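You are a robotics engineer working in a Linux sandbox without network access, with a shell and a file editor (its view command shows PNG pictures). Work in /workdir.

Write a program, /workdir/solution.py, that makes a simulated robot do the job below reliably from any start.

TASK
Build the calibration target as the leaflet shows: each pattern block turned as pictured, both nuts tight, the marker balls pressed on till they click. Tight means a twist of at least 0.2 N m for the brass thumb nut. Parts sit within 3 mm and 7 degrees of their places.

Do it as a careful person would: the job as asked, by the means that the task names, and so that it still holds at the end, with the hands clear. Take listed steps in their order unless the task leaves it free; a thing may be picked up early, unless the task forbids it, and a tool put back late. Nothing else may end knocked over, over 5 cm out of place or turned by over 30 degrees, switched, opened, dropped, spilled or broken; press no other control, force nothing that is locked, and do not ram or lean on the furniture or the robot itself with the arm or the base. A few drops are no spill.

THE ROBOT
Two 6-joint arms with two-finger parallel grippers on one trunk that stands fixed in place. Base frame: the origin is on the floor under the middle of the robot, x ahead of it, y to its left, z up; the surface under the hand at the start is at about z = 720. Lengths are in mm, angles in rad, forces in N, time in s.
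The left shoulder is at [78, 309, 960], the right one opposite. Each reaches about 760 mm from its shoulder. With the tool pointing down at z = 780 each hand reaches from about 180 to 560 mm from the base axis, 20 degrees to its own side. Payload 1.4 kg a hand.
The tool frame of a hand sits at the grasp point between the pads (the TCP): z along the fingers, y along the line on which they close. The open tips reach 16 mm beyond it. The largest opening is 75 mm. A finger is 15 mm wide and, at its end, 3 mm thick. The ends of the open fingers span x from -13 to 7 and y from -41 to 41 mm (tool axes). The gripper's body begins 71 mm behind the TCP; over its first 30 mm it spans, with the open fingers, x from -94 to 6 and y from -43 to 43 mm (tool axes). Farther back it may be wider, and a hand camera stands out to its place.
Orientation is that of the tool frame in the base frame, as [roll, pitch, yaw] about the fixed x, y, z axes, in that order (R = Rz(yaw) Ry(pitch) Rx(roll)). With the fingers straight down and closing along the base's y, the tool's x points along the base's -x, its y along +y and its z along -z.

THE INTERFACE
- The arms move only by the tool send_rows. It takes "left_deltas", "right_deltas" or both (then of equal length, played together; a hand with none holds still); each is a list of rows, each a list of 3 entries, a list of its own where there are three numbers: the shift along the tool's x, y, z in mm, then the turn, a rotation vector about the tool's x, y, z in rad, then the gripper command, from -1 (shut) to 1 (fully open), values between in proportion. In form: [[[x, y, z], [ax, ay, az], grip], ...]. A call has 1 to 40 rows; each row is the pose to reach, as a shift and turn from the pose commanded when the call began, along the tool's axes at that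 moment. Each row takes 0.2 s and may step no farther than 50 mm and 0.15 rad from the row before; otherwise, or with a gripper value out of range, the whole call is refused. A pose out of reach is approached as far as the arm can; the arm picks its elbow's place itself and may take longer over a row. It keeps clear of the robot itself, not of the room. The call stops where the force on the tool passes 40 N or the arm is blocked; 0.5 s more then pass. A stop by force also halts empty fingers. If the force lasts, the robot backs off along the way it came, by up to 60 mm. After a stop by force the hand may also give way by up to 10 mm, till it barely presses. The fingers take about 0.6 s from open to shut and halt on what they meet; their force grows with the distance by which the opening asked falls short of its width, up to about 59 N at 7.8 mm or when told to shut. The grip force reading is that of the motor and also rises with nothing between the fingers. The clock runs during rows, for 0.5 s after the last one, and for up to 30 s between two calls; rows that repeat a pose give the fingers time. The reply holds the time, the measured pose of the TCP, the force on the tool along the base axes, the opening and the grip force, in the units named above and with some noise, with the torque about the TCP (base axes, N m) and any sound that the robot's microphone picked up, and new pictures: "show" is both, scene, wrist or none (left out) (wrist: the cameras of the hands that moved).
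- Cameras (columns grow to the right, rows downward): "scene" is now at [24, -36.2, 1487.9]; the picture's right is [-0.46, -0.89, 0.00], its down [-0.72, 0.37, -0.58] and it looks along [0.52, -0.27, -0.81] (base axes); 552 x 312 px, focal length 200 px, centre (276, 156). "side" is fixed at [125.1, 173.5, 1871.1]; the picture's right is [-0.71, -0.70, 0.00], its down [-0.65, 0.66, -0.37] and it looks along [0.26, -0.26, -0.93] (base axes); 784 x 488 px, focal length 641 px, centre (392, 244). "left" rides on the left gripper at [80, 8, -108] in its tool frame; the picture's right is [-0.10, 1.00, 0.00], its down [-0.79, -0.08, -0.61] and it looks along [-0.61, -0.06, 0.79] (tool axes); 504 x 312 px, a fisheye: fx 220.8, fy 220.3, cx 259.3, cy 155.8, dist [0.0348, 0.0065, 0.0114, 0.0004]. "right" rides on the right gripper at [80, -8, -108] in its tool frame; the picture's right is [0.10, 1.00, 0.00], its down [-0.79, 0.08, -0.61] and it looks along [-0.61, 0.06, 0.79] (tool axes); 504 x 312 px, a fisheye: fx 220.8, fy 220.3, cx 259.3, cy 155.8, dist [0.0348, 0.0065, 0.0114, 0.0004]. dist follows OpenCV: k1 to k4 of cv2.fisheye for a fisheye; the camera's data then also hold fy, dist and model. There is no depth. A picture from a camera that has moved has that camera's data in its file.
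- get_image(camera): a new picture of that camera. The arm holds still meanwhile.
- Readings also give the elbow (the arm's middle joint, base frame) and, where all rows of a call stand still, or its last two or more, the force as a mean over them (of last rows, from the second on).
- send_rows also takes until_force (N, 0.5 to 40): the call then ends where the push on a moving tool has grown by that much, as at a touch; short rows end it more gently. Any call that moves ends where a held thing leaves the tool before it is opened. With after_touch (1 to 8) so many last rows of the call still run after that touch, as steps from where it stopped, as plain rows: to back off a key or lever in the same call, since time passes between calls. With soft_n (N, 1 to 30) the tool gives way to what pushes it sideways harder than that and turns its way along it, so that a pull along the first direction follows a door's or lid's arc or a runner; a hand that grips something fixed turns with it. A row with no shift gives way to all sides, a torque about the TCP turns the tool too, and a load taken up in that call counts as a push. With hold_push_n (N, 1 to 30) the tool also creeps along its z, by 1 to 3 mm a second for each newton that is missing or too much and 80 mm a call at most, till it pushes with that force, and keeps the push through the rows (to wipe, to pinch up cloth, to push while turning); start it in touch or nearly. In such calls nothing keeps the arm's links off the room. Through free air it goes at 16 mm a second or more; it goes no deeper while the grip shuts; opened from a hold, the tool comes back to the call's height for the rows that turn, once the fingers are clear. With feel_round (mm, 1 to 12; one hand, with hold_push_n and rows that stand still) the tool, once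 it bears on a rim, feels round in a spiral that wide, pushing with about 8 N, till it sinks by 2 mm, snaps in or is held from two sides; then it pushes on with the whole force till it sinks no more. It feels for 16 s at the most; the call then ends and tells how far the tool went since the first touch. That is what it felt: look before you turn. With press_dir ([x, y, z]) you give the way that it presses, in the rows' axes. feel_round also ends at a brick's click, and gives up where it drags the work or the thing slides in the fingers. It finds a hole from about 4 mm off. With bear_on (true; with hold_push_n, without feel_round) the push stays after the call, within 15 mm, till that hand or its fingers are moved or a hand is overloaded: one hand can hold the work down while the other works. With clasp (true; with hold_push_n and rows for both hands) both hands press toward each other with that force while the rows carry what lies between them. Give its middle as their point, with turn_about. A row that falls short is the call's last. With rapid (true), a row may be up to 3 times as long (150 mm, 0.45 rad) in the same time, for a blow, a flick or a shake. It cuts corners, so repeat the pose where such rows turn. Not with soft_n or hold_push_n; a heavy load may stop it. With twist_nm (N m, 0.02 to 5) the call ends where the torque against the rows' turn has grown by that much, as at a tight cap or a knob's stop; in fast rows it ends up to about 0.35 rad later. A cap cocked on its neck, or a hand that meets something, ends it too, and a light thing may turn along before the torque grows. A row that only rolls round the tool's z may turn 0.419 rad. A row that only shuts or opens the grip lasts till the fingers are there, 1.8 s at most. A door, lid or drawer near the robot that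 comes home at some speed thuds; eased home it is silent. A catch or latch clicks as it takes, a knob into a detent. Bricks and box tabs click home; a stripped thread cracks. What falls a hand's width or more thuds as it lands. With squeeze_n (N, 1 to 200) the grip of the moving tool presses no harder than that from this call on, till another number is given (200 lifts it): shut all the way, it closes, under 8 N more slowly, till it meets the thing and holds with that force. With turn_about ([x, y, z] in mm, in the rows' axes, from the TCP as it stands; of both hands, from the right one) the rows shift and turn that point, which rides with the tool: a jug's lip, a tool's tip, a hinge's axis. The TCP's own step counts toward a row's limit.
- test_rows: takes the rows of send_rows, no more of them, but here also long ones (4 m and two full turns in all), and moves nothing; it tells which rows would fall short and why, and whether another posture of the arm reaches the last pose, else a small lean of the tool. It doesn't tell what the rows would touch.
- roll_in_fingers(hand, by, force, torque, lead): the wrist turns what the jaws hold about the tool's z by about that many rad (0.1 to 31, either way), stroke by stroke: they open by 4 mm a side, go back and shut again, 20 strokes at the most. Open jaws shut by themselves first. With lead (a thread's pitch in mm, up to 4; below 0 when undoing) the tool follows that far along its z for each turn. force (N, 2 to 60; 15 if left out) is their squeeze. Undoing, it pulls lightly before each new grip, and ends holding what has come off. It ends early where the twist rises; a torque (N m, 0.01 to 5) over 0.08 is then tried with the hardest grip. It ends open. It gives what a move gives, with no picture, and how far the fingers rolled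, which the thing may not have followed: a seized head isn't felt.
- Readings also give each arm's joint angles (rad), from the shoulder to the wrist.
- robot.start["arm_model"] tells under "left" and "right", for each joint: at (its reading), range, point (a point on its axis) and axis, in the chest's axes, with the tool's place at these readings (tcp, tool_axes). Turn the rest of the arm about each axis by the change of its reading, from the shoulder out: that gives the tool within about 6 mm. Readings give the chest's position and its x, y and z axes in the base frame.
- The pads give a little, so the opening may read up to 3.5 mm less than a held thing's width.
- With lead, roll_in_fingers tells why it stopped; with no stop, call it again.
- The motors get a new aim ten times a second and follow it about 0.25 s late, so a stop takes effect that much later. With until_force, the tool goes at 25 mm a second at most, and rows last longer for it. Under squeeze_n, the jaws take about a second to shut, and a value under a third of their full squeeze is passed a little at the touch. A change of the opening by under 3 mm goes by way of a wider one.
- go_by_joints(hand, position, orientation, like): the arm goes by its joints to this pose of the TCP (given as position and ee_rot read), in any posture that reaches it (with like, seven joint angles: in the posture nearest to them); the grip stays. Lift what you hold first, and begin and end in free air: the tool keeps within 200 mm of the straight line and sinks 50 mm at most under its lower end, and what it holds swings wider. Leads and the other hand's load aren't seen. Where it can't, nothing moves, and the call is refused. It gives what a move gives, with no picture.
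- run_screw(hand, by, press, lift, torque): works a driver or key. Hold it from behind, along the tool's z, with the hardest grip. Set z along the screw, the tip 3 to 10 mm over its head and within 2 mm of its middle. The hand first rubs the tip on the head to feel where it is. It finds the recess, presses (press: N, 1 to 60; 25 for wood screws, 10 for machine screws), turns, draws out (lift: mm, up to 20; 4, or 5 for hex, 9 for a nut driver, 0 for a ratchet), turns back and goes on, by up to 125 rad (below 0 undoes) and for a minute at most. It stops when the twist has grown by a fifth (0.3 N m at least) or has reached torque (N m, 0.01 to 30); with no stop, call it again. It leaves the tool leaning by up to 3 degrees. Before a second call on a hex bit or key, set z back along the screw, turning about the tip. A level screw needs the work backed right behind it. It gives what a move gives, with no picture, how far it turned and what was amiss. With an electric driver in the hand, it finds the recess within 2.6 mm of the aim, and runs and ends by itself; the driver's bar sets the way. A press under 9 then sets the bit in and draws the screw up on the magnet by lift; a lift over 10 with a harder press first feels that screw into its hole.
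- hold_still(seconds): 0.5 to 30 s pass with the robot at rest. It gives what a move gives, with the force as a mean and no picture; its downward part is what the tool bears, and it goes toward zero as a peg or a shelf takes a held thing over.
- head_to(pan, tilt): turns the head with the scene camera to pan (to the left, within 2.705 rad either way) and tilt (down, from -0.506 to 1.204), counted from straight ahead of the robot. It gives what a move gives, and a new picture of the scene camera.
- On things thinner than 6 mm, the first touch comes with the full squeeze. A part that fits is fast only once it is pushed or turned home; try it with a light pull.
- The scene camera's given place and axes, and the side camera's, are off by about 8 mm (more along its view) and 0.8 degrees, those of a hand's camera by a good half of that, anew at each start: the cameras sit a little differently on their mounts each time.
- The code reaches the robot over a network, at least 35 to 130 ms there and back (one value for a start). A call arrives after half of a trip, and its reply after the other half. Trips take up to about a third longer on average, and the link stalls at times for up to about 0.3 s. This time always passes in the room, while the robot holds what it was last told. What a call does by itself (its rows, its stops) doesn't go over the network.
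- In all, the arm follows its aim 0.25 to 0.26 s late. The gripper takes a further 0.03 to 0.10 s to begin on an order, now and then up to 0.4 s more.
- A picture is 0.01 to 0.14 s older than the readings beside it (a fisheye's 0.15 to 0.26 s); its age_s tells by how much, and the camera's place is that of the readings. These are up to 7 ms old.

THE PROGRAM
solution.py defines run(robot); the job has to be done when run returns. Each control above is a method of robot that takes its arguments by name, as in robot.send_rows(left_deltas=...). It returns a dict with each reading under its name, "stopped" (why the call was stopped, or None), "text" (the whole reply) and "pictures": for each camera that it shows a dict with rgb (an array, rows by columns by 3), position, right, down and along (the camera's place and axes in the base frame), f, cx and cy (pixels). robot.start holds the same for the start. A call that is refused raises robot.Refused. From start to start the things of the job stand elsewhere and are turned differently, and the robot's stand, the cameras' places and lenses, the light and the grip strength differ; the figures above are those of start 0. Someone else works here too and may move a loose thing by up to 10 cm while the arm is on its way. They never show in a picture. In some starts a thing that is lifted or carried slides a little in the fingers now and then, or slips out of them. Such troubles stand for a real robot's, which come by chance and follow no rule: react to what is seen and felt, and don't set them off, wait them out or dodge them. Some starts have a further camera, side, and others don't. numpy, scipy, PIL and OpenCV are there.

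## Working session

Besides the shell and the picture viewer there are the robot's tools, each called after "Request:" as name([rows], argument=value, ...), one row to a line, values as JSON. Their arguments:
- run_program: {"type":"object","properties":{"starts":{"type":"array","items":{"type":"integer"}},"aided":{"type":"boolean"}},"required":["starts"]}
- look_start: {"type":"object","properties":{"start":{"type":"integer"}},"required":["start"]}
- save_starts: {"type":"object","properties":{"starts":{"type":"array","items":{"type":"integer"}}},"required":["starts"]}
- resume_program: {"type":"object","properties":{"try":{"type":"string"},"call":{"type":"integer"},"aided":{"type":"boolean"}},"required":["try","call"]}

Start 0 reads:
clock: 0.0
left_position: [360.1, 478.4, 941.8]
left_ee_rot: [3.126, 0.002, -3.136]
left_wrist_force: [-0.2, -0.4, 0.3]
left_torque: [0.02, -0.01, 0.02]
left_finger_gap: 74.9
left_grasp_force: 0.1
left_joint angles: [-0.473, 0.445, 0.0, 1.431, 1.257, 1.585, -0.468]
left_elbow: [179.0, 361.0, 1198.1]
right_position: [372.9, -244.0, 939.8]
right_ee_rot: [3.135, 0.002, 3.14]
right_wrist_force: [0.2, -0.4, -0.1]
right_torque: [0.02, 0.0, -0.03]
right_finger_gap: 74.9
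right_grasp_force: 0.1
right_joint angles: [0.152, 0.349, 0.0, 1.574, 1.216, 1.564, 0.154]
right_elbow: [169.1, -282.9, 1208.1]
chest position: [0.1, -0.1, 959.9]
chest axes: [[1.0, 0.0, 0.0], [0.0, 1.0, 0.0], [0.0, 0.0, 1.0]]
head pan, tilt: [-0.478, 0.949]
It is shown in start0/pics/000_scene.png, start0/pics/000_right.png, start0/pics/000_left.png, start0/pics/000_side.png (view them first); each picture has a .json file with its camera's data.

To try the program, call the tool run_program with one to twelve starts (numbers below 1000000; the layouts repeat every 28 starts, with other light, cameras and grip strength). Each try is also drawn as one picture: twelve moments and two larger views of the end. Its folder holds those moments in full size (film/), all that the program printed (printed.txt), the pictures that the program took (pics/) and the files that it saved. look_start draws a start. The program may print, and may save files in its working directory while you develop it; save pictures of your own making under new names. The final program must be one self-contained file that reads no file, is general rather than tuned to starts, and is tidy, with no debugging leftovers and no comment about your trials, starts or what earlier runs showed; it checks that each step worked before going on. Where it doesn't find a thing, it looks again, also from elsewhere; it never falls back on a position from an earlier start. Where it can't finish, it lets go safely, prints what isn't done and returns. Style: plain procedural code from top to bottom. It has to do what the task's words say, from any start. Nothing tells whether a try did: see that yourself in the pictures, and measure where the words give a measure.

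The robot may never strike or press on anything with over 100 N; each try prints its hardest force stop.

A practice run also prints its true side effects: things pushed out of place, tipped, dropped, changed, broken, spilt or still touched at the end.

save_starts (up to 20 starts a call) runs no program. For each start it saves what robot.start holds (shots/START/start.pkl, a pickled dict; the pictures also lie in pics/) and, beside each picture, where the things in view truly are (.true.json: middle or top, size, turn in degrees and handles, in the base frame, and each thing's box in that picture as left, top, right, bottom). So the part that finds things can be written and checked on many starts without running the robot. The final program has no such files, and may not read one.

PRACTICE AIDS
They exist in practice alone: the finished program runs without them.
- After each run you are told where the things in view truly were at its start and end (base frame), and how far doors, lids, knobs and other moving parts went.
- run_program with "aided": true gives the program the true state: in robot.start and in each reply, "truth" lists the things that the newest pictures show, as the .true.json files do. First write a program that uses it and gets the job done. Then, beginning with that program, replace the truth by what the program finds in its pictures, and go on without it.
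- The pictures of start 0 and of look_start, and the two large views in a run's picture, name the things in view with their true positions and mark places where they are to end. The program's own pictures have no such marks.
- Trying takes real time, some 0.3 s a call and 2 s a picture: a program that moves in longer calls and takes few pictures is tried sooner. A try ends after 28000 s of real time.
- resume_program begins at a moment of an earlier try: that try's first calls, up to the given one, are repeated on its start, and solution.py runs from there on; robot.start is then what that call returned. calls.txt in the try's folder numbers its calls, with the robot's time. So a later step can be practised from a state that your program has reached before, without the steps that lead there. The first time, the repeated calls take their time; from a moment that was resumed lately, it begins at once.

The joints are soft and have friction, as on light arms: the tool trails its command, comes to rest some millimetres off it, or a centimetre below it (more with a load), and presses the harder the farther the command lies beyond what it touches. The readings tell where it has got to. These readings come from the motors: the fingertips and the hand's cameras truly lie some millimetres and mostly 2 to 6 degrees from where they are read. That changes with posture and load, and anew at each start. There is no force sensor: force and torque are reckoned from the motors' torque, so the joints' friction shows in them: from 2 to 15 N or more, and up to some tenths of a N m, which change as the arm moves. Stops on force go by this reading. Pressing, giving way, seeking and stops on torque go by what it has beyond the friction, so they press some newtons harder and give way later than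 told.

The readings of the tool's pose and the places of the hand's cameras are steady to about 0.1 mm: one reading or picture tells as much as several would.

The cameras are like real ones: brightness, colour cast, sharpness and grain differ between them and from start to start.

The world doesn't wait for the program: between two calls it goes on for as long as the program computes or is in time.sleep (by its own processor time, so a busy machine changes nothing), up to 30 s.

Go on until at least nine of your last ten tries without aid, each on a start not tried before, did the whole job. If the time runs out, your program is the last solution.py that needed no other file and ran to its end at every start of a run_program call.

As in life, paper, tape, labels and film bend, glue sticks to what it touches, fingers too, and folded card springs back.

```bash
cd /workdir; ls -laR . | head -60; cat start0/pics/*.json; nproc; free -g; python3 -c "import cv2, scipy, numpy; print(cv2.__version__, scipy.__version__, numpy.__version__)"
```

```text
.:
total 16
drwxr-xr-x  4 agent agent 4096 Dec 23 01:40 .
drwxr-xr-x 22 root  root  4096 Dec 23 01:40 ..
drwxr-xr-x  2 agent agent 4096 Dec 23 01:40 pics
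drwxr-xr-x  3 agent agent 4096 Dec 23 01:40 start0

./pics:
total 8
drwxr-xr-x 2 agent agent 4096 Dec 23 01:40 .
drwxr-xr-x 4 agent agent 4096 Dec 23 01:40 ..

./start0:
total 12
drwxr-xr-x 3 agent agent 4096 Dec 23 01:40 .
drwxr-xr-x 4 agent agent 4096 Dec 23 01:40 ..
drwxr-xr-x 2 agent agent 4096 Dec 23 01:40 pics

./start0/pics:
total 1384
drwxr-xr-x 2 agent agent   4096 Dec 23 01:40 .
drwxr-xr-x 3 agent agent   4096 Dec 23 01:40 ..
-rw-r--r-- 1 agent agent    272 Jan  1  1970 000_left.json
-rw-r--r-- 1 agent agent 256314 Jan  1  1970 000_left.png
-rw-r--r-- 1 agent agent    270 Jan  1  1970 000_right.json
-rw-r--r-- 1 agent agent 268489 Jan  1  1970 000_right.png
-rw-r--r-- 1 agent agent    193 Jan  1  1970 000_scene.json
-rw-r--r-- 1 agent agent 248552 Jan  1  1970 000_scene.png
-rw-r--r-- 1 agent agent    196 Jan  1  1970 000_side.json
-rw-r--r-- 1 agent agent 613945 Jan  1  1970 000_side.png
{"position": [279.6, 483.2, 1048.7], "right": [0.0922, 0.9956, 0.0152], "down": [0.7864, -0.0823, 0.6122], "along": [0.6109, -0.0445, -0.7905], "f": 220.8, "cx": 259.3, "cy": 155.8, "fy": 220.3, "dist": [0.0348, 0.0065, 0.0114, 0.0004], "model": "fisheye", "age_s": 0.232}{"position": [294.1, -252.3, 1046.6], "right": [-0.0958, 0.9954, 0.0058], "down": [0.7866, 0.0722, 0.6132], "along": [0.6099, 0.0633, -0.79], "f": 220.8, "cx": 259.3, "cy": 155.8, "fy": 220.3, "dist": [0.0348, 0.0065, 0.0114, 0.0004], "model": "fisheye", "age_s": 0.226}{"position": [24.0, -36.2, 1487.9], "right": [-0.46, -0.8879, 0.0], "down": [-0.7217, 0.3739, -0.5826], "along": [0.5173, -0.268, -0.8128], "f": 200.1, "cx": 276.0, "cy": 156.0, "age_s": 0.039}{"position": [125.1, 173.5, 1871.1], "right": [-0.7149, -0.6992, 0.0], "down": [-0.6495, 0.6642, -0.3702], "along": [0.2588, -0.2646, -0.929], "f": 641.2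, "cx": 392.0, "cy": 244.0, "age_s": 0.068}2
               total        used        free      shared  buff/cache   available
Mem:               3           0           3           0           0           3
Swap:              0           0           0
4.12.0 1.16.1 2.3.5
```

View /workdir/start0/pics/000_scene.png

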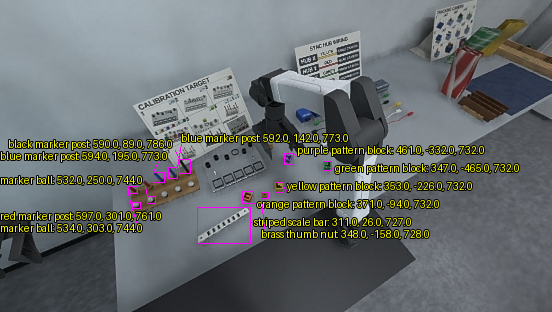

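View /workdir/start0/pics/000_right.png

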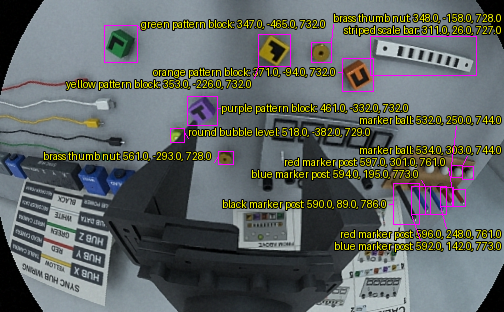

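View /workdir/start0/pics/000_left.png

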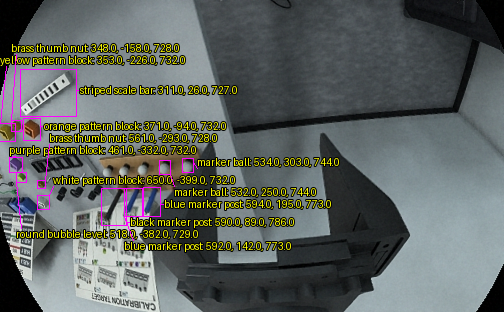

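View /workdir/start0/pics/000_side.png

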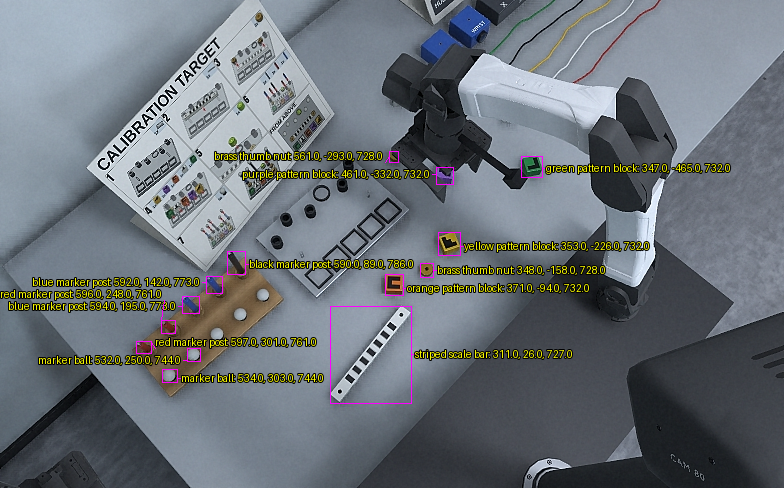

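Request:
save_starts(starts=[0,1,2,3,4,5,6,7,8,9,10,11,12,13])

```text
shots/0: start.pkl, pics/000_scene.true.json, pics/000_right.true.json, pics/000_left.true.json, pics/000_side.true.json
shots/1: start.pkl, pics/000_scene.true.json, pics/000_right.true.json, pics/000_left.true.json, pics/000_side.true.json
shots/2: start.pkl, pics/000_scene.true.json, pics/000_right.true.json, pics/000_left.true.json, pics/000_side.true.json
shots/3: start.pkl, pics/000_scene.true.json, pics/000_right.true.json, pics/000_left.true.json, pics/000_side.true.json
shots/4: start.pkl, pics/000_scene.true.json, pics/000_right.true.json, pics/000_left.true.json, pics/000_side.true.json
shots/5: start.pkl, pics/000_scene.true.json, pics/000_right.true.json, pics/000_left.true.json, pics/000_side.true.json
shots/6: start.pkl, pics/000_scene.true.json, pics/000_right.true.json, pics/000_left.true.json, pics/000_side.true.json
shots/7: start.pkl, pics/000_scene.true.json, pics/000_right.true.json, pics/000_left.true.json, pics/000_side.true.json
shots/8: start.pkl, pics/000_scene.true.json, pics/000_right.true.json, pics/000_left.true.json, pics/000_side.true.json
shots/9: start.pkl, pics/000_scene.true.json, pics/000_right.true.json, pics/000_left.true.json, pics/000_side.true.json
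shots/10: start.pkl, pics/000_scene.true.json, pics/000_right.true.json, pics/000_left.true.json, pics/000_side.true.json
shots/11: start.pkl, pics/000_scene.true.json, pics/000_right.true.json, pics/000_left.true.json, pics/000_side.true.json
shots/12: start.pkl, pics/000_scene.true.json, pics/000_right.true.json, pics/000_left.true.json, pics/000_side.true.json
shots/13: start.pkl, pics/000_scene.true.json, pics/000_right.true.json, pics/000_left.true.json, pics/000_side.true.json
```

```bash
cd /workdir; ls shots/0 shots/0/pics; python3 -c "
import json,pickle
for c in ['scene','side','right']:
    t=json.load(open(f'shots/0/pics/000_{c}.true.json'))
    print(c, type(t))
    for x in (t if isinstance(t,list) else t.items()): print(x)
s=pickle.load(open('shots/0/start.pkl','rb'))
for k,v in s.items():
    if k!='pictures': print(k,':',v)
    else:
        for c,p in v.items(): print(c,{a:(b if a!='rgb' else b.shape) for a,b in p.items()})
"
```

```text
shots/0:
pics
start.pkl

shots/0/pics:
000_left.json
000_left.png
000_left.true.json
000_right.json
000_right.png
000_right.true.json
000_scene.json
000_scene.png
000_scene.true.json
000_side.json
000_side.png
000_side.true.json
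scene <class 'dict'>
('time_s', 0.0)
('things', [{'name': 'green pattern block', 'centre': [347.0, -465.0, 732.0], 'size': [32.0, 32.0, 24.0], 'yaw': 56.0, 'tilt': 0, 'foot_top_z': [720.0, 744.0], 'box': [323, 161, 331, 170]}, {'name': 'white pattern block', 'centre': [650.0, -399.0, 732.0], 'size': [32.0, 32.0, 24.0], 'yaw': 141.0, 'tilt': 0, 'foot_top_z': [720.0, 744.0]}, {'name': 'orange pattern block', 'centre': [371.0, -94.0, 732.0], 'size': [32.0, 32.0, 24.0], 'yaw': -137.0, 'tilt': 0, 'foot_top_z': [720.0, 744.0], 'box': [242, 191, 253, 203]}, {'name': 'purple pattern block', 'centre': [461.0, -332.0, 732.0], 'size': [32.0, 32.0, 24.0], 'yaw': -144.0, 'tilt': 0, 'foot_top_z': [720.0, 744.0], 'box': [284, 153, 293, 164]}, {'name': 'yellow pattern block', 'centre': [353.0, -226.0, 732.0], 'size': [32.0, 32.0, 24.0], 'yaw': 154.0, 'tilt': 0, 'foot_top_z': [720.0, 744.0], 'box': [275, 182, 283, 192]}, {'name': 'striped scale bar', 'centre': [311.0, 26.0, 727.0], 'size': [204.0, 22.0, 14.0], 'yaw': 96.0, 'tilt': 0, 'foot_top_z': [720.0, 734.0], 'box': [197, 207, 250, 243]}, {'name': 'round bubble level', 'centre': [518.0, -382.0, 729.0], 'size': [26.0, 26.0, 18.0], 'yaw': 163.0, 'tilt': 0, 'foot_top_z': [720.0, 738.0]}, {'name': 'blue marker post', 'centre': [594.0, 195.0, 773.0], 'size': [12.0, 12.0, 87.0], 'yaw': -2.0, 'tilt': 0, 'foot_top_z': [730.0, 817.0], 'box': [153, 172, 164, 182]}, {'name': 'red marker post', 'centre': [597.0, 301.0, 761.0], 'size': [12.0, 12.0, 62.0], 'yaw': -2.0, 'tilt': 0, 'foot_top_z': [730.0, 792.0], 'box': [128, 186, 137, 193]}, {'name': 'black marker post', 'centre': [590.0, 89.0, 786.0], 'size': [12.0, 12.0, 112.0], 'yaw': -2.0, 'tilt': 0, 'foot_top_z': [730.0, 842.0], 'box': [179, 159, 190, 173]}, {'name': 'red marker post', 'centre':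 [596.0, 248.0, 761.0], 'size': [12.0, 12.0, 62.0], 'yaw': -2.0, 'tilt': 0, 'foot_top_z': [730.0, 792.0]}, {'name': 'blue marker post', 'centre': [592.0, 142.0, 773.0], 'size': [12.0, 12.0, 87.0], 'yaw': -2.0, 'tilt': 0, 'foot_top_z': [730.0, 817.0], 'box': [168, 167, 177, 178]}, {'name': 'brass thumb nut', 'centre': [348.0, -158.0, 728.0], 'size': [25.0, 25.0, 15.0], 'yaw': -36.0, 'tilt': 0, 'foot_top_z': [720.0, 735.0], 'box': [261, 192, 268, 198]}, {'name': 'brass thumb nut', 'centre': [561.0, -293.0, 728.0], 'size': [25.0, 25.0, 15.0], 'yaw': -4.0, 'tilt': 0, 'foot_top_z': [720.0, 735.0]}, {'name': 'marker ball', 'centre': [534.0, 303.0, 744.0], 'size': [21.0, 21.0, 29.0], 'yaw': -2.0, 'tilt': 0, 'foot_top_z': [730.0, 759.0], 'box': [132, 202, 140, 208]}, {'name': 'marker ball', 'centre': [532.0, 250.0, 744.0], 'size': [21.0, 21.0, 29.0], 'yaw': -2.0, 'tilt': 0, 'foot_top_z': [730.0, 759.0], 'box': [147, 196, 155, 203]}])
side <class 'dict'>
('time_s', 0.0)
('things', [{'name': 'green pattern block', 'centre': [347.0, -465.0, 732.0], 'size': [32.0, 32.0, 24.0], 'yaw': 56.0, 'tilt': 0, 'foot_top_z': [720.0, 744.0], 'box': [521, 156, 542, 177]}, {'name': 'white pattern block', 'centre': [650.0, -399.0, 732.0], 'size': [32.0, 32.0, 24.0], 'yaw': 141.0, 'tilt': 0, 'foot_top_z': [720.0, 744.0]}, {'name': 'orange pattern block', 'centre': [371.0, -94.0, 732.0], 'size': [32.0, 32.0, 24.0], 'yaw': -137.0, 'tilt': 0, 'foot_top_z': [720.0, 744.0], 'box': [385, 274, 403, 295]}, {'name': 'purple pattern block', 'centre': [461.0, -332.0, 732.0], 'size': [32.0, 32.0, 24.0], 'yaw': -144.0, 'tilt': 0, 'foot_top_z': [720.0, 744.0], 'box': [436, 167, 453, 184]}, {'name': 'yellow pattern block', 'centre': [353.0, -226.0, 732.0], 'size': [32.0, 32.0, 24.0], 'yaw': 154.0, 'tilt': 0, 'foot_top_z':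 [720.0, 744.0], 'box': [438, 232, 460, 255]}, {'name': 'striped scale bar', 'centre': [311.0, 26.0, 727.0], 'size': [204.0, 22.0, 14.0], 'yaw': 96.0, 'tilt': 0, 'foot_top_z': [720.0, 734.0], 'box': [330, 306, 411, 403]}, {'name': 'round bubble level', 'centre': [518.0, -382.0, 729.0], 'size': [26.0, 26.0, 18.0], 'yaw': 163.0, 'tilt': 0, 'foot_top_z': [720.0, 738.0]}, {'name': 'blue marker post', 'centre': [594.0, 195.0, 773.0], 'size': [12.0, 12.0, 87.0], 'yaw': -2.0, 'tilt': 0, 'foot_top_z': [730.0, 817.0], 'box': [182, 296, 199, 313]}, {'name': 'red marker post', 'centre': [597.0, 301.0, 761.0], 'size': [12.0, 12.0, 62.0], 'yaw': -2.0, 'tilt': 0, 'foot_top_z': [730.0, 792.0], 'box': [136, 341, 151, 353]}, {'name': 'black marker post', 'centre': [590.0, 89.0, 786.0], 'size': [12.0, 12.0, 112.0], 'yaw': -2.0, 'tilt': 0, 'foot_top_z': [730.0, 842.0], 'box': [227, 251, 245, 274]}, {'name': 'red marker post', 'centre': [596.0, 248.0, 761.0], 'size': [12.0, 12.0, 62.0], 'yaw': -2.0, 'tilt': 0, 'foot_top_z': [730.0, 792.0], 'box': [161, 320, 175, 333]}, {'name': 'blue marker post', 'centre': [592.0, 142.0, 773.0], 'size': [12.0, 12.0, 87.0], 'yaw': -2.0, 'tilt': 0, 'foot_top_z': [730.0, 817.0], 'box': [206, 276, 222, 293]}, {'name': 'brass thumb nut', 'centre': [348.0, -158.0, 728.0], 'size': [25.0, 25.0, 15.0], 'yaw': -36.0, 'tilt': 0, 'foot_top_z': [720.0, 735.0], 'box': [420, 263, 433, 277]}, {'name': 'brass thumb nut', 'centre': [561.0, -293.0, 728.0], 'size': [25.0, 25.0, 15.0], 'yaw': -4.0, 'tilt': 0, 'foot_top_z': [720.0, 735.0], 'box': [389, 151, 398, 162]}, {'name': 'marker ball', 'centre': [534.0, 303.0, 744.0], 'size': [21.0, 21.0, 29.0], 'yaw': -2.0, 'tilt': 0, 'foot_top_z': [730.0, 759.0], 'box': [162, 369, 177, 382]}, {'name': 'marker ball', 'centre': [532.0, 250.0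, 744.0], 'size': [21.0, 21.0, 29.0], 'yaw': -2.0, 'tilt': 0, 'foot_top_z': [730.0, 759.0], 'box': [187, 348, 200, 361]}])
right <class 'dict'>
('time_s', 0.0)
('things', [{'name': 'green pattern block', 'centre': [347.0, -465.0, 732.0], 'size': [32.0, 32.0, 24.0], 'yaw': 56.0, 'tilt': 0, 'foot_top_z': [720.0, 744.0], 'box': [104, 25, 137, 62]}, {'name': 'white pattern block', 'centre': [650.0, -399.0, 732.0], 'size': [32.0, 32.0, 24.0], 'yaw': 141.0, 'tilt': 0, 'foot_top_z': [720.0, 744.0]}, {'name': 'orange pattern block', 'centre': [371.0, -94.0, 732.0], 'size': [32.0, 32.0, 24.0], 'yaw': -137.0, 'tilt': 0, 'foot_top_z': [720.0, 744.0], 'box': [342, 58, 373, 91]}, {'name': 'purple pattern block', 'centre': [461.0, -332.0, 732.0], 'size': [32.0, 32.0, 24.0], 'yaw': -144.0, 'tilt': 0, 'foot_top_z': [720.0, 744.0], 'box': [187, 96, 217, 125]}, {'name': 'yellow pattern block', 'centre': [353.0, -226.0, 732.0], 'size': [32.0, 32.0, 24.0], 'yaw': 154.0, 'tilt': 0, 'foot_top_z': [720.0, 744.0], 'box': [258, 34, 290, 66]}, {'name': 'striped scale bar', 'centre': [311.0, 26.0, 727.0], 'size': [204.0, 22.0, 14.0], 'yaw': 96.0, 'tilt': 0, 'foot_top_z': [720.0, 734.0], 'box': [370, 36, 476, 75]}, {'name': 'round bubble level', 'centre': [518.0, -382.0, 729.0], 'size': [26.0, 26.0, 18.0], 'yaw': 163.0, 'tilt': 0, 'foot_top_z': [720.0, 738.0], 'box': [170, 128, 184, 142]}, {'name': 'blue marker post', 'centre': [594.0, 195.0, 773.0], 'size': [12.0, 12.0, 87.0], 'yaw': -2.0, 'tilt': 0, 'foot_top_z': [730.0, 817.0], 'box': [425, 186, 446, 214]}, {'name': 'red marker post', 'centre': [597.0, 301.0, 761.0], 'size': [12.0, 12.0, 62.0], 'yaw': -2.0, 'tilt': 0, 'foot_top_z': [730.0, 792.0], 'box': [452, 189, 465, 206]}, {'name': 'black marker post', 'centre': [590.0, 89.0, 786.0], 'size':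 [12.0, 12.0, 112.0], 'yaw': -2.0, 'tilt': 0, 'foot_top_z': [730.0, 842.0], 'box': [393, 183, 419, 224]}, {'name': 'red marker post', 'centre': [596.0, 248.0, 761.0], 'size': [12.0, 12.0, 62.0], 'yaw': -2.0, 'tilt': 0, 'foot_top_z': [730.0, 792.0], 'box': [440, 187, 453, 206]}, {'name': 'blue marker post', 'centre': [592.0, 142.0, 773.0], 'size': [12.0, 12.0, 87.0], 'yaw': -2.0, 'tilt': 0, 'foot_top_z': [730.0, 817.0], 'box': [411, 186, 430, 214]}, {'name': 'brass thumb nut', 'centre': [348.0, -158.0, 728.0], 'size': [25.0, 25.0, 15.0], 'yaw': -36.0, 'tilt': 0, 'foot_top_z': [720.0, 735.0], 'box': [311, 42, 331, 62]}, {'name': 'brass thumb nut', 'centre': [561.0, -293.0, 728.0], 'size': [25.0, 25.0, 15.0], 'yaw': -4.0, 'tilt': 0, 'foot_top_z': [720.0, 735.0], 'box': [218, 151, 233, 164]}, {'name': 'marker ball', 'centre': [534.0, 303.0, 744.0], 'size': [21.0, 21.0, 29.0], 'yaw': -2.0, 'tilt': 0, 'foot_top_z': [730.0, 759.0], 'box': [462, 166, 473, 179]}, {'name': 'marker ball', 'centre': [532.0, 250.0, 744.0], 'size': [21.0, 21.0, 29.0], 'yaw': -2.0, 'tilt': 0, 'foot_top_z': [730.0, 759.0], 'box': [451, 165, 462, 177]}])
stopped : None
text : clock: 0.0
left_position: [360.1, 478.4, 941.8]
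left_ee_rot: [3.126, 0.002, -3.136]
left_wrist_force: [-0.2, -0.4, 0.3]
left_torque: [0.02, -0.01, 0.02]
left_finger_gap: 74.9
left_grasp_force: 0.1
left_joint angles: [-0.473, 0.445, 0.0, 1.431, 1.257, 1.585, -0.468]
left_elbow: [179.0, 361.0, 1198.1]
right_position: [372.9, -244.0, 939.8]
right_ee_rot: [3.135, 0.002, 3.14]
right_wrist_force: [0.2, -0.4, -0.1]
right_torque: [0.02, 0.0, -0.03]
right_finger_gap: 74.9
right_grasp_force: 0.1
right_joint angles: [0.152, 0.349, 0.0, 1.574, 1.216, 1.564, 0.154]
right_elbow: [169.1, -282.9, 1208.1]
chest position: [0.1, -0.1, 959.9]
chest axes: [[1.0, 0.0, 0.0], [0.0, 1.0, 0.0], [0.0, 0.0, 1.0]]
head pan, tilt: [-0.478, 0.949]
clock : 0.0
left_position : [360.1, 478.4, 941.8]
left_ee_rot : [3.126, 0.002, -3.136]
left_wrist_force : [-0.2, -0.4, 0.3]
left_torque : [0.02, -0.01, 0.02]
left_finger_gap : 74.9
left_grasp_force : 0.1
left_joint angles : [-0.473, 0.445, 0.0, 1.431, 1.257, 1.585, -0.468]
left_elbow : [179.0, 361.0, 1198.1]
right_position : [372.9, -244.0, 939.8]
right_ee_rot : [3.135, 0.002, 3.14]
right_wrist_force : [0.2, -0.4, -0.1]
right_torque : [0.02, 0.0, -0.03]
right_finger_gap : 74.9
right_grasp_force : 0.1
right_joint angles : [0.152, 0.349, 0.0, 1.574, 1.216, 1.564, 0.154]
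right_elbow : [169.1, -282.9, 1208.1]
chest position : [0.1, -0.1, 959.9]
chest axes : [[1.0, 0.0, 0.0], [0.0, 1.0, 0.0], [0.0, 0.0, 1.0]]
head pan, tilt : [-0.478, 0.949]
scene {'position': array([  24. ,  -36.2, 1487.9]), 'right': array([-0.46  , -0.8879,  0.    ]), 'down': array([-0.7217,  0.3739, -0.5826]), 'along': array([ 0.5173, -0.268 , -0.8128]), 'f': 200.1, 'cx': 276.0, 'cy': 156.0, 'age_s': 0.039, 'rgb': (312, 552, 3)}
right {'position': array([ 294.1, -252.3, 1046.6]), 'right': array([-0.0958,  0.9954,  0.0058]), 'down': array([0.7866, 0.0722, 0.6132]), 'along': array([ 0.6099,  0.0633, -0.79  ]), 'f': 220.8, 'cx': 259.3, 'cy': 155.8, 'fy': 220.3, 'dist': array([0.0348, 0.0065, 0.0114, 0.0004]), 'model': 'fisheye', 'age_s': 0.226, 'rgb': (312, 504, 3)}
left {'position': array([ 279.6,  483.2, 1048.7]), 'right': array([0.0922, 0.9956, 0.0152]), 'down': array([ 0.7864, -0.0823,  0.6122]), 'along': array([ 0.6109, -0.0445, -0.7905]), 'f': 220.8, 'cx': 259.3, 'cy': 155.8, 'fy': 220.3, 'dist': array([0.0348, 0.0065, 0.0114, 0.0004]), 'model': 'fisheye', 'age_s': 0.232, 'rgb': (312, 504, 3)}
side {'position': array([ 125.1,  173.5, 1871.1]), 'right': array([-0.7149, -0.6992,  0.    ]), 'down': array([-0.6495,  0.6642, -0.3702]), 'along': array([ 0.2588, -0.2646, -0.929 ]), 'f': 641.2, 'cx': 392.0, 'cy': 244.0, 'age_s': 0.068, 'rgb': (488, 784, 3)}
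arm_model : {'left': {'at': [-0.47333, 0.44506, 0.0, 1.43065, 1.25681, 1.58424, -0.46792], 'range': [[-2.58309, 3.01942], [-1.53589, 2.05949], [0.0, 0.0], [0.03491, 3.05433], [-1.53589, 1.53589], [0.03491, 3.10669], [-2.05949, 2.05949]], 'point': [[60.0, 300.0, -40.9], [77.8, 309.1, 0.0], [77.8, 309.1, 0.0], [179.0, 360.9, 238.3], [403.0, 475.7, 222.0], [438.7, 494.0, 148.3], [403.7, 476.5, 112.7]], 'axis': [[0.0, 0.0, -1.0], [-0.4559, 0.89, 0.0], [0.0, 0.0, 0.0], [-0.4559, 0.89, 0.0], [-0.4559, 0.89, 0.0], [0.89, 0.4558, 0.009], [-0.002, -0.016, 0.9999]], 'slides': [False, False, False, False, False, False, False], 'tcp': [359.9, 478.4, -18.4], 'tool_axes': [[-1.0, -0.0055, -0.002], [-0.0055, 0.9999, 0.016], [0.002, 0.016, -0.9999]]}, 'right': {'at': [0.15219, 0.34819, 0.0, 1.57464, 1.21667, 1.56416, 0.15324], 'range': [[-2.58309, 3.01942], [-1.53589, 2.05949], [0.0, 0.0], [0.03491, 3.05433], [-1.53589, 1.53589], [0.03491, 3.10669], [-2.05949, 2.05949]], 'point': [[60.0, -300.0, -40.9], [79.8, -296.9, 0.0], [79.8, -296.9, 0.0], [168.8, -283.3, 248.2], [416.6, -245.3, 220.0], [455.8, -239.3, 146.1], [416.8, -245.1, 110.7]], 'axis': [[0.0, 0.0, 1.0], [-0.1515, 0.9885, 0.0], [0.0, 0.0, 0.0], [-0.1515, 0.9885, 0.0], [-0.1515, 0.9885, 0.0], [-0.9885, -0.1515, -0.0021], [0.0011, 0.0069, -1.0]], 'slides': [False, False, False, False, False, False, False], 'tcp': [372.9, -244.1, -20.3], 'tool_axes': [[-1.0, 0.0011, -0.0011], [0.0011, 1.0, 0.0069], [0.0011, 0.0069, -1.0]]}}
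```

Request:
save_starts(starts=[14,15,16,17,18,19,20,21,22,23,24,25,26,27])

```text
shots/14: start.pkl, pics/000_scene.true.json, pics/000_right.true.json, pics/000_left.true.json, pics/000_side.true.json
shots/15: start.pkl, pics/000_scene.true.json, pics/000_right.true.json, pics/000_left.true.json, pics/000_side.true.json
shots/16: start.pkl, pics/000_scene.true.json, pics/000_right.true.json, pics/000_left.true.json, pics/000_side.true.json
shots/17: start.pkl, pics/000_scene.true.json, pics/000_right.true.json, pics/000_left.true.json, pics/000_side.true.json
shots/18: start.pkl, pics/000_scene.true.json, pics/000_right.true.json, pics/000_left.true.json, pics/000_side.true.json
shots/19: start.pkl, pics/000_scene.true.json, pics/000_right.true.json, pics/000_left.true.json, pics/000_side.true.json
shots/20: start.pkl, pics/000_scene.true.json, pics/000_right.true.json, pics/000_left.true.json, pics/000_side.true.json
shots/21: start.pkl, pics/000_scene.true.json, pics/000_right.true.json, pics/000_left.true.json, pics/000_side.true.json
shots/22: start.pkl, pics/000_scene.true.json, pics/000_right.true.json, pics/000_left.true.json, pics/000_side.true.json
shots/23: start.pkl, pics/000_scene.true.json, pics/000_right.true.json, pics/000_left.true.json, pics/000_side.true.json
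shots/24: start.pkl, pics/000_scene.true.json, pics/000_right.true.json, pics/000_left.true.json, pics/000_side.true.json
shots/25: start.pkl, pics/000_scene.true.json, pics/000_right.true.json, pics/000_left.true.json, pics/000_side.true.json
shots/26: start.pkl, pics/000_scene.true.json, pics/000_right.true.json, pics/000_left.true.json, pics/000_side.true.json
shots/27: start.pkl, pics/000_scene.true.json, pics/000_right.true.json, pics/000_left.true.json, pics/000_side.true.json
```

Request:
look_start(start=1)

```text
clock: 0.0
left_position: [327.1, 521.2, 941.3]
left_ee_rot: [3.13, 0.003, -3.138]
left_wrist_force: [0.0, 0.3, -0.8]
left_torque: [0.01, -0.03, 0.01]
left_finger_gap: 74.9
left_grasp_force: 0.0
left_joint angles: [-0.614, 0.421, 0.0, 1.466, 1.244, 1.58, -0.613]
left_elbow: [165.0, 374.0, 1201.1]
right_position: [297.2, -150.6, 984.8]
right_ee_rot: [3.137, -0.004, -3.141]
right_wrist_force: [0.7, 0.2, 0.0]
right_torque: [0.0, 0.0, -0.02]
right_finger_gap: 74.9
right_grasp_force: 0.1
right_joint angles: [0.485, 0.176, 0.0, 1.614, 1.353, 1.566, 0.487]
right_elbow: [119.1, -268.9, 1220.1]
chest position: [0.1, 0.1, 960.0]
chest axes: [[1.0, 0.0, 0.0], [0.0, 1.0, 0.0], [0.0, 0.0, 1.0]]
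head pan, tilt: [-0.012, 1.098]
pictures: runs/003_start1/pics/000_scene.png, runs/003_start1/pics/000_right.png, runs/003_start1/pics/000_left.png, runs/003_start1/pics/000_side.png
```

View /workdir/runs/003_start1/pics/000_side.png

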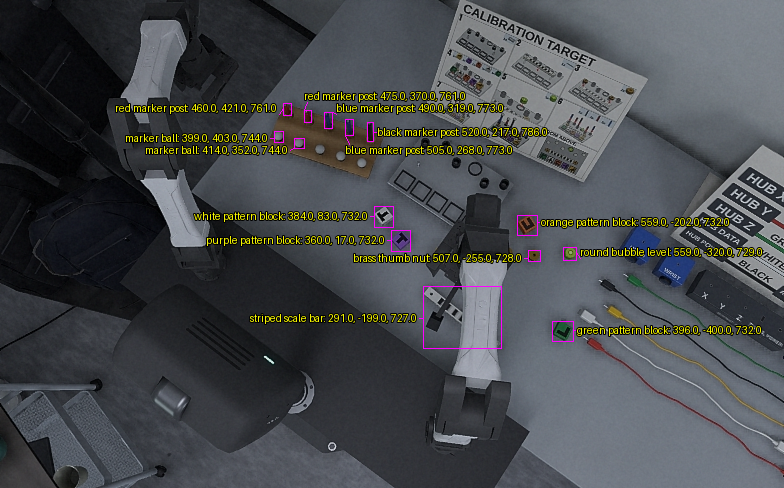

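```bash
cd /workdir; mkdir -p tmp; cat > tmp/mont.py <<'E'
import pickle,cv2,numpy as np,sys
for k in range(0,28,7):
    pass
def mont(ims,cols):
    h=max(i.shape[0] for i in ims);w=max(i.shape[1] for i in ims)
    rows=(len(ims)+cols-1)//cols
    M=np.zeros((h*rows,w*cols,3),np.uint8)
    for n,i in enumerate(ims):
        M[n//cols*h:n//cols*h+i.shape[0],n%cols*w:n%cols*w+i.shape[1]]=i
    return M
if __name__=='__main__':
    S=[pickle.load(open(f'shots/{i}/start.pkl','rb')) for i in range(28)]
    for i,s in enumerate(S):
        p=s['pictures']
        print(i,s['head pan, tilt'],s['chest position'],s['left_position'],s['right_position'],[ (c,round(p[c]['f']),p[c]['rgb'].shape[:2]) for c in p], p['side']['position'] if 'side' in p else None)
    for k in range(3):
        ims=[]
        for i in range(k*12,min(28,k*12+12)):
            im=S[i]['pictures']['scene']['rgb'][:,:,::-1].copy()
            cv2.putText(im,str(i),(5,20),0,0.7,(0,255,255),2)
            ims.append(im)
        cv2.imwrite(f'tmp/scenes{k}.png',mont(ims,3))
E
python3 tmp/mont.py
```

```text
0 [-0.478, 0.949] [0.1, -0.1, 959.9] [360.1, 478.4, 941.8] [372.9, -244.0, 939.8] [('scene', 200, (312, 552)), ('right', 221, (312, 504)), ('left', 221, (312, 504)), ('side', 641, (488, 784))] [ 125.1  173.5 1871.1]
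1 [-0.012, 1.098] [0.1, 0.1, 960.0] [327.1, 521.2, 941.3] [297.2, -150.6, 984.8] [('scene', 190, (312, 552)), ('right', 221, (312, 504)), ('left', 221, (312, 504)), ('side', 641, (488, 784))] [  79.  -173.1 2186.9]
2 [0.098, 1.066] [-0.2, 0.1, 960.0] [234.4, 497.9, 968.1] [314.7, -109.5, 940.1] [('scene', 247, (312, 552)), ('right', 221, (312, 504)), ('left', 221, (312, 504)), ('side', 586, (488, 784))] [ 187.1  198.3 1793.6]
3 [-0.047, 1.147] [-0.1, 0.0, 960.0] [368.2, 140.3, 939.6] [289.5, -166.7, 982.3] [('scene', 195, (312, 552)), ('right', 221, (312, 504)), ('left', 221, (312, 504)), ('side', 670, (488, 784))] [ 685.7  -97.  2104.3]
4 [0.164, 1.201] [-0.0, 0.2, 960.2] [344.9, 498.1, 939.2] [294.9, -155.3, 974.0] [('scene', 192, (312, 552)), ('right', 221, (312, 504)), ('left', 221, (312, 504)), ('side', 529, (488, 784))] [ 226.4  301.1 1783.2]
5 [-0.014, 1.072] [0.1, 0.0, 960.0] [356.9, 488.4, 936.6] [345.6, -189.2, 939.5] [('scene', 254, (312, 552)), ('right', 221, (312, 504)), ('left', 221, (312, 504)), ('side', 629, (488, 784))] [ 109.6 -217.9 2184.5]
6 [0.209, 0.885] [-0.1, 0.1, 960.1] [281.5, 433.1, 959.8] [317.9, -229.8, 978.0] [('scene', 187, (312, 552)), ('right', 221, (312, 504)), ('left', 221, (312, 504)), ('side', 573, (488, 784))] [ 616.4  165.4 1821.9]
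7 [-0.304, 0.895] [0.1, -0.1, 960.0] [356.1, 486.7, 939.1] [332.0, -211.7, 983.0] [('scene', 239, (312, 552)), ('right', 221, (312, 504)), ('left', 221, (312, 504)), ('side', 670, (488, 784))] [  71.1 -274.5 2128.5]
8 [0.133, 1.028] [0.0, 0.1, 960.0] [263.5, 77.8, 990.4] [283.9, -174.1, 1022.3] [('scene', 242, (312, 552)), ('right', 221, (312, 504)), ('left', 221, (312, 504)), ('side', 666, (488, 784))] [ 436.2 -121.6 2194.7]
9 [0.131, 0.942] [-0.1, 0.0, 960.0] [287.1, 565.3, 940.0] [287.0, -428.0, 1011.1] [('scene', 233, (312, 552)), ('right', 221, (312, 504)), ('left', 221, (312, 504)), ('side', 599, (488, 784))] [ 287.2   90.9 1874.6]
10 [0.136, 1.072] [0.2, -0.0, 960.1] [337.6, 207.2, 939.4] [371.8, -454.0, 939.8] [('scene', 251, (312, 552)), ('right', 221, (312, 504)), ('left', 221, (312, 504)), ('side', 546, (488, 784))] [ 191.4 -179.4 1814.2]
11 [0.002, 1.026] [0.2, 0.2, 960.1] [311.6, 123.3, 989.8] [348.2, -185.2, 939.8] [('scene', 246, (312, 552)), ('right', 221, (312, 504)), ('left', 221, (312, 504)), ('side', 670, (488, 784))] [ 573.1   37.  2123.9]
12 [0.117, 1.175] [-0.0, -0.0, 960.0] [261.7, 81.7, 990.0] [259.4, -463.6, 1007.0] [('scene', 243, (312, 552)), ('right', 221, (312, 504)), ('left', 221, (312, 504)), ('side', 670, (488, 784))] [  74.9   99.4 2107.1]
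13 [0.302, 0.949] [0.1, -0.1, 959.9] [245.7, 482.5, 980.5] [348.9, -497.2, 941.4] [('scene', 189, (312, 552)), ('right', 221, (312, 504)), ('left', 221, (312, 504)), ('side', 516, (488, 784))] [ 239.8  -42.7 1856.7]
14 [-0.403, 0.948] [0.0, -0.0, 959.9] [382.4, 428.0, 938.8] [317.0, -233.3, 1010.3] [('scene', 248, (312, 552)), ('right', 221, (312, 504)), ('left', 221, (312, 504)), ('side', 670, (488, 784))] [ 550.7 -157.2 2166.5]
15 [-0.374, 1.089] [0.1, 0.0, 960.1] [279.0, 439.4, 986.8] [328.0, -218.5, 1005.0] [('scene', 193, (312, 552)), ('right', 221, (312, 504)), ('left', 221, (312, 504)), ('side', 504, (488, 784))] [ 291.3  187.6 1800.2]
16 [-0.058, 1.108] [-0.2, 0.0, 959.9] [267.3, 453.4, 1002.4] [351.0, -179.1, 939.9] [('scene', 200, (312, 552)), ('right', 221, (312, 504)), ('left', 221, (312, 504)), ('side', 557, (488, 784))] [  94.8  209.3 1789.2]
17 [-0.019, 1.023] [0.0, -0.1, 960.1] [345.0, 500.5, 939.4] [340.7, -199.7, 980.7] [('scene', 243, (312, 552)), ('right', 221, (312, 504)), ('left', 221, (312, 504)), ('side', 494, (488, 784))] [ 247.7  299.6 1801.2]
18 [-0.014, 1.054] [-0.0, 0.1, 959.9] [356.1, 484.9, 940.8] [391.9, -198.0, 939.3] [('scene', 240, (312, 552)), ('right', 221, (312, 504)), ('left', 221, (312, 504)), ('side', 521, (488, 784))] [ 261.4 -120.1 1843.2]
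19 [-0.283, 0.916] [0.1, -0.0, 960.0] [362.2, 475.5, 940.6] [232.4, -495.0, 1008.5] [('scene', 211, (312, 552)), ('right', 221, (312, 504)), ('left', 221, (312, 504)), ('side', 575, (488, 784))] [ 219.2 -221.5 1827.5]
20 [0.024, 1.079] [0.1, 0.1, 960.1] [302.8, 143.6, 1009.2] [347.3, -185.9, 939.6] [('scene', 239, (312, 552)), ('right', 221, (312, 504)), ('left', 221, (312, 504)), ('side', 670, (488, 784))] [ 661.6  150.3 2154. ]
21 [-0.126, 1.082] [0.1, -0.1, 959.9] [291.5, 420.2, 959.6] [334.8, -208.4, 939.5] [('scene', 187, (312, 552)), ('right', 221, (312, 504)), ('left', 221, (312, 504)), ('side', 670, (488, 784))] [ 804.6   26.5 1785.3]
22 [-0.11, 1.058] [0.0, 0.0, 960.0] [363.9, 153.1, 940.4] [336.5, -205.2, 939.4] [('scene', 207, (312, 552)), ('right', 221, (312, 504)), ('left', 221, (312, 504)), ('side', 670, (488, 784))] [ 582.7  -19.3 2163.4]
23 [-0.168, 1.121] [-0.2, 0.1, 960.0] [314.4, 109.7, 940.3] [286.0, -172.7, 997.0] [('scene', 204, (312, 552)), ('right', 221, (312, 504)), ('left', 221, (312, 504)), ('side', 659, (488, 784))] [ 207.9  118.5 2159.7]
24 [0.248, 1.086] [0.1, -0.0, 960.1] [298.7, 147.5, 988.7] [316.8, -101.8, 940.1] [('scene', 198, (312, 552)), ('right', 221, (312, 504)), ('left', 221, (312, 504)), ('side', 584, (488, 784))] [  77.4  382.5 2103.6]
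25 [0.037, 0.995] [0.0, 0.2, 960.0] [326.3, 220.5, 1004.6] [312.8, -114.1, 971.6] [('scene', 258, (312, 552)), ('right', 221, (312, 504)), ('left', 221, (312, 504)), ('side', 492, (488, 784))] [ 703.1 -197.5 1735.5]
26 [0.024, 1.169] [-0.1, 0.1, 960.0] [303.2, 551.5, 939.7] [315.2, -105.5, 940.4] [('scene', 220, (312, 552)), ('right', 221, (312, 504)), ('left', 221, (312, 504)), ('side', 670, (488, 784))] [ 719.8   -3.3 2151.1]
27 [-0.312, 1.1] [-0.0, 0.2, 960.2] [350.0, 494.6, 940.0] [338.6, -202.2, 975.2] [('scene', 214, (312, 552)), ('right', 221, (312, 504)), ('left', 221, (312, 504)), ('side', 473, (488, 784))] [ 322.4  185.7 1800.2]
```

```bash
cd /workdir; cat > tmp/a.py <<'E'
import pickle,cv2,numpy as np,sys,json
sys.path.insert(0,'tmp')
from mont import mont
S=[pickle.load(open(f'shots/{i}/start.pkl','rb')) for i in range(28)]
def ortho(p,z=720,x0=150,x1=900,y0=-700,y1=700,s=0.4):
    W=int((y1-y0)*s);H=int((x1-x0)*s)
    v,u=np.mgrid[0:H,0:W]
    P=np.stack([x1-v/s,y1-u/s,np.full(u.shape,z)],-1)-p['position']
    c=P@np.array([p['right'],p['down'],p['along']]).T
    return cv2.remap(p['rgb'][:,:,::-1],(p['cx']+p['f']*c[...,0]/c[...,2]).astype('f'),(p['cy']+p['f']*c[...,1]/c[...,2]).astype('f'),cv2.INTER_LINEAR)
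for k in range(2):
    ims=[]
    for i in range(k*15,min(28,k*15+15)):
        im=ortho(S[i]['pictures']['side'])
        cv2.putText(im,str(i),(5,20),0,0.7,(0,255,255),2)
        ims.append(im)
    cv2.imwrite(f'tmp/sides{k}.png',mont(ims,3))
for i in range(28):
    T={}
    for c in ['scene','side','right','left']:
        for t in json.load(open(f'shots/{i}/pics/000_{c}.true.json'))['things']:
            T[(t['name'],tuple(t['centre']))]=t
    print(i,len(T),' '.join(f"{t['name'].split()[0][:3]}{t['name'].split()[-1][:1]}({t['centre'][0]:.0f},{t['centre'][1]:.0f},{t['yaw']:.0f})" for k,t in sorted(T.items()) if 'blue' not in k[0] and 'red' not in k[0] and 'ball' not in k[0]), set(t['foot_top_z'][0] for t in T.values()), set(t['tilt'] for t in T.values()))
E
python3 tmp/a.py
```

```text
0 16 blap(590,89,-2) bran(348,-158,-36) bran(561,-293,-4) greb(347,-465,56) orab(371,-94,-137) purb(461,-332,-144) roul(518,-382,163) strb(311,26,96) whib(650,-399,141) yelb(353,-226,154) {720.0, 730.0} {0}
1 16 blap(520,217,16) bran(477,-201,-43) bran(507,-255,-74) greb(396,-400,96) orab(559,-202,65) purb(360,17,-13) roul(559,-320,-122) strb(291,-199,-94) whib(384,83,-109) yelb(378,-80,101) {720.0, 730.0} {0}
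2 16 blap(429,271,2) bran(277,12,-134) bran(299,-132,-110) greb(647,-115,152) orab(406,-103,-64) purb(394,190,160) roul(329,-224,-160) strb(393,36,-96) whib(394,-336,-59) yelb(440,-217,-58) {720.0, 730.0} {0}
3 16 blap(491,95,-17) bran(294,-205,-150) bran(496,-329,-143) greb(411,-340,-165) orab(457,-462,144) purb(591,-292,-97) roul(331,-270,-114) strb(303,-2,-8) whib(582,-414,79) yelb(362,-73,23) {720.0, 730.0} {0}
4 16 blap(527,168,-26) bran(397,-219,98) bran(454,-247,-102) greb(584,-291,53) orab(235,-343,-14) purb(290,-198,-48) roul(553,-208,26) strb(285,33,-119) whib(358,-146,163) yelb(596,-382,-61) {720.0, 730.0} {0}
5 16 blap(515,122,6) bran(325,-390,-75) bran(462,-216,120) greb(300,-107,-77) orab(644,-432,-80) purb(384,-349,168) roul(517,-293,-111) strb(339,34,11) whib(563,-428,-67) yelb(667,-326,-157) {720.0, 730.0} {0}
6 16 blap(576,126,-4) bran(334,-268,159) bran(544,-262,110) greb(648,-279,52) orab(412,-270,31) purb(514,-99,-8) roul(674,-346,135) strb(436,-16,17) whib(500,-214,88) yelb(504,-397,-67) {720.0, 730.0} {0}
7 16 blap(512,120,5) bran(494,-323,-156) bran(579,-348,-22) greb(380,-69,7) orab(425,-378,129) purb(341,-315,132) roul(445,-322,-89) strb(618,165,-97) whib(338,-249,117) yelb(588,-452,81) {720.0, 730.0} {0}
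8 16 blap(454,165,21) bran(499,-249,-82) bran(567,-275,-150) greb(394,-78,29) orab(437,-305,78) purb(572,-408,113) roul(678,-384,-127) strb(455,-43,-97) whib(397,62,7) yelb(569,-334,-148) {720.0, 730.0} {0}
9 16 blap(542,242,23) bran(594,-170,-154) bran(780,-367,-169) greb(513,142,-149) orab(730,-266,62) purb(463,8,69) roul(728,-168,-25) strb(325,-191,-60) whib(652,-305,74) yelb(505,-203,-8) {720.0, 730.0} {0}
10 16 blap(370,264,-9) bran(464,-268,-77) bran(502,-120,-154) greb(350,167,-118) orab(579,-323,-170) purb(505,229,126) roul(521,-239,-43) strb(335,-8,-118) whib(268,-211,115) yelb(581,-155,170) {720.0, 730.0} {0}
11 16 blap(475,181,16) bran(456,-277,-22) bran(540,-288,103) greb(338,-123,-112) orab(357,-353,41) purb(446,-353,-75) roul(401,-164,88) strb(452,-62,-95) whib(507,-364,132) yelb(602,-313,-143) {720.0, 730.0} {0}
12 16 blap(442,183,7) bran(413,-47,79) bran(624,-187,-161) greb(315,-207,104) orab(537,-229,101) purb(377,-108,-76) roul(462,-231,-120) strb(283,2,-64) whib(613,-278,11) yelb(456,-318,98) {720.0, 730.0} {0}
13 16 blap(500,193,-2) bran(396,-194,124) bran(634,-179,-50) greb(496,-134,-32) orab(450,-227,101) purb(472,-45,-100) roul(525,-200,115) strb(391,91,-150) whib(586,-255,178) yelb(577,-125,1) {720.0, 730.0} {0}
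14 16 blap(538,30,-18) bran(254,-399,-15) bran(568,-397,174) greb(315,-360,127) orab(262,-480,-21) purb(597,-330,-143) roul(307,-266,135) strb(324,-140,-41) whib(434,-318,-172) yelb(486,-376,86) {720.0, 730.0} {0}
15 16 blap(476,129,-32) bran(337,-45,-107) bran(394,-295,19) greb(478,-461,-13) orab(471,-300,-94) purb(333,-423,-101) roul(345,-110,-164) strb(447,-56,-92) whib(409,-224,-58) yelb(583,-291,157) {720.0, 730.0} {0}
16 16 blap(529,178,-7) bran(458,-312,-6) bran(613,-274,98) greb(282,-343,135) orab(370,-27,94) purb(389,-203,-165) roul(397,-281,-137) strb(264,89,-127) whib(525,-190,-70) yelb(466,-177,-82) {720.0, 730.0} {0}
17 16 blap(512,145,19) bran(461,-258,-9) bran(641,-228,-164) greb(461,-144,-45) orab(477,-325,-148) purb(321,-194,-31) roul(554,-350,-5) strb(614,243,66) whib(369,-79,139) yelb(675,-379,-153) {720.0, 730.0} {0}
18 16 blap(460,101,-28) bran(448,-233,-42) bran(545,-353,-48) greb(366,-202,-107) orab(603,-327,-80) purb(424,-395,126) roul(724,-335,1) strb(463,-69,-91) whib(375,-477,72) yelb(632,-414,23) {720.0, 730.0} {0}
19 16 blap(469,125,-19) bran(716,-320,-89) bran(733,-443,-118) greb(490,-243,-55) orab(479,-344,108) purb(606,-355,73) roul(408,-92,33) strb(416,50,-5) whib(497,-478,116) yelb(404,-351,166) {720.0, 730.0} {0}
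20 16 blap(474,200,20) bran(368,-343,-4) bran(390,-292,88) greb(484,-339,-66) orab(286,-229,169) purb(597,-413,-88) roul(535,-243,-97) strb(402,-141,-85) whib(609,-259,-104) yelb(279,-28,69) {720.0, 730.0} {0}
21 16 blap(481,47,10) bran(379,-516,-177) bran(616,-352,75) greb(451,-160,84) orab(421,-220,-26) purb(445,-482,73) roul(585,-462,-168) strb(311,-337,-156) whib(392,-106,74) yelb(549,-352,-61) {720.0, 730.0} {0}
22 16 blap(538,210,29) bran(400,-280,116) bran(414,-361,142) greb(521,-368,-153) orab(331,77,36) purb(487,-273,-83) roul(620,-173,139) strb(420,-10,-93) whib(383,-224,68) yelb(633,-257,-115) {720.0, 730.0} {0}
23 16 blap(476,201,11) bran(551,-275,178) bran(608,-302,-118) greb(620,-353,10) orab(736,-250,-84) purb(460,11,124) roul(548,-170,-26) strb(399,-121,162) whib(718,-166,51) yelb(454,-208,-22) {720.0, 730.0} {0}
24 16 blap(466,282,4) bran(315,-145,-70) bran(613,-322,-118) greb(549,-279,-151) orab(341,-249,24) purb(620,-233,139) roul(464,-57,44) strb(381,38,87) whib(421,-117,115) yelb(530,-208,-82) {720.0, 730.0} {0}
25 16 blap(461,243,7) bran(446,-249,112) bran(467,-109,-108) greb(537,-183,-63) orab(550,-298,-31) purb(383,-90,153) roul(680,-240,94) strb(396,70,74) whib(463,-330,161) yelb(678,-137,-64) {720.0, 730.0} {0}
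26 16 blap(501,134,-3) bran(337,-166,143) bran(457,-225,56) greb(370,-19,54) orab(376,-393,-178) purb(561,-249,72) roul(414,-166,-159) strb(278,61,79) whib(498,-362,-96) yelb(395,-90,154) {720.0, 730.0} {0}
27 16 blap(491,103,-31) bran(368,-230,144) bran(484,-281,163) greb(451,-62,160) orab(399,-131,11) purb(495,-340,128) roul(427,-248,-33) strb(294,-35,100) whib(602,-353,-55) yelb(490,-407,-98) {720.0, 730.0} {0}
```

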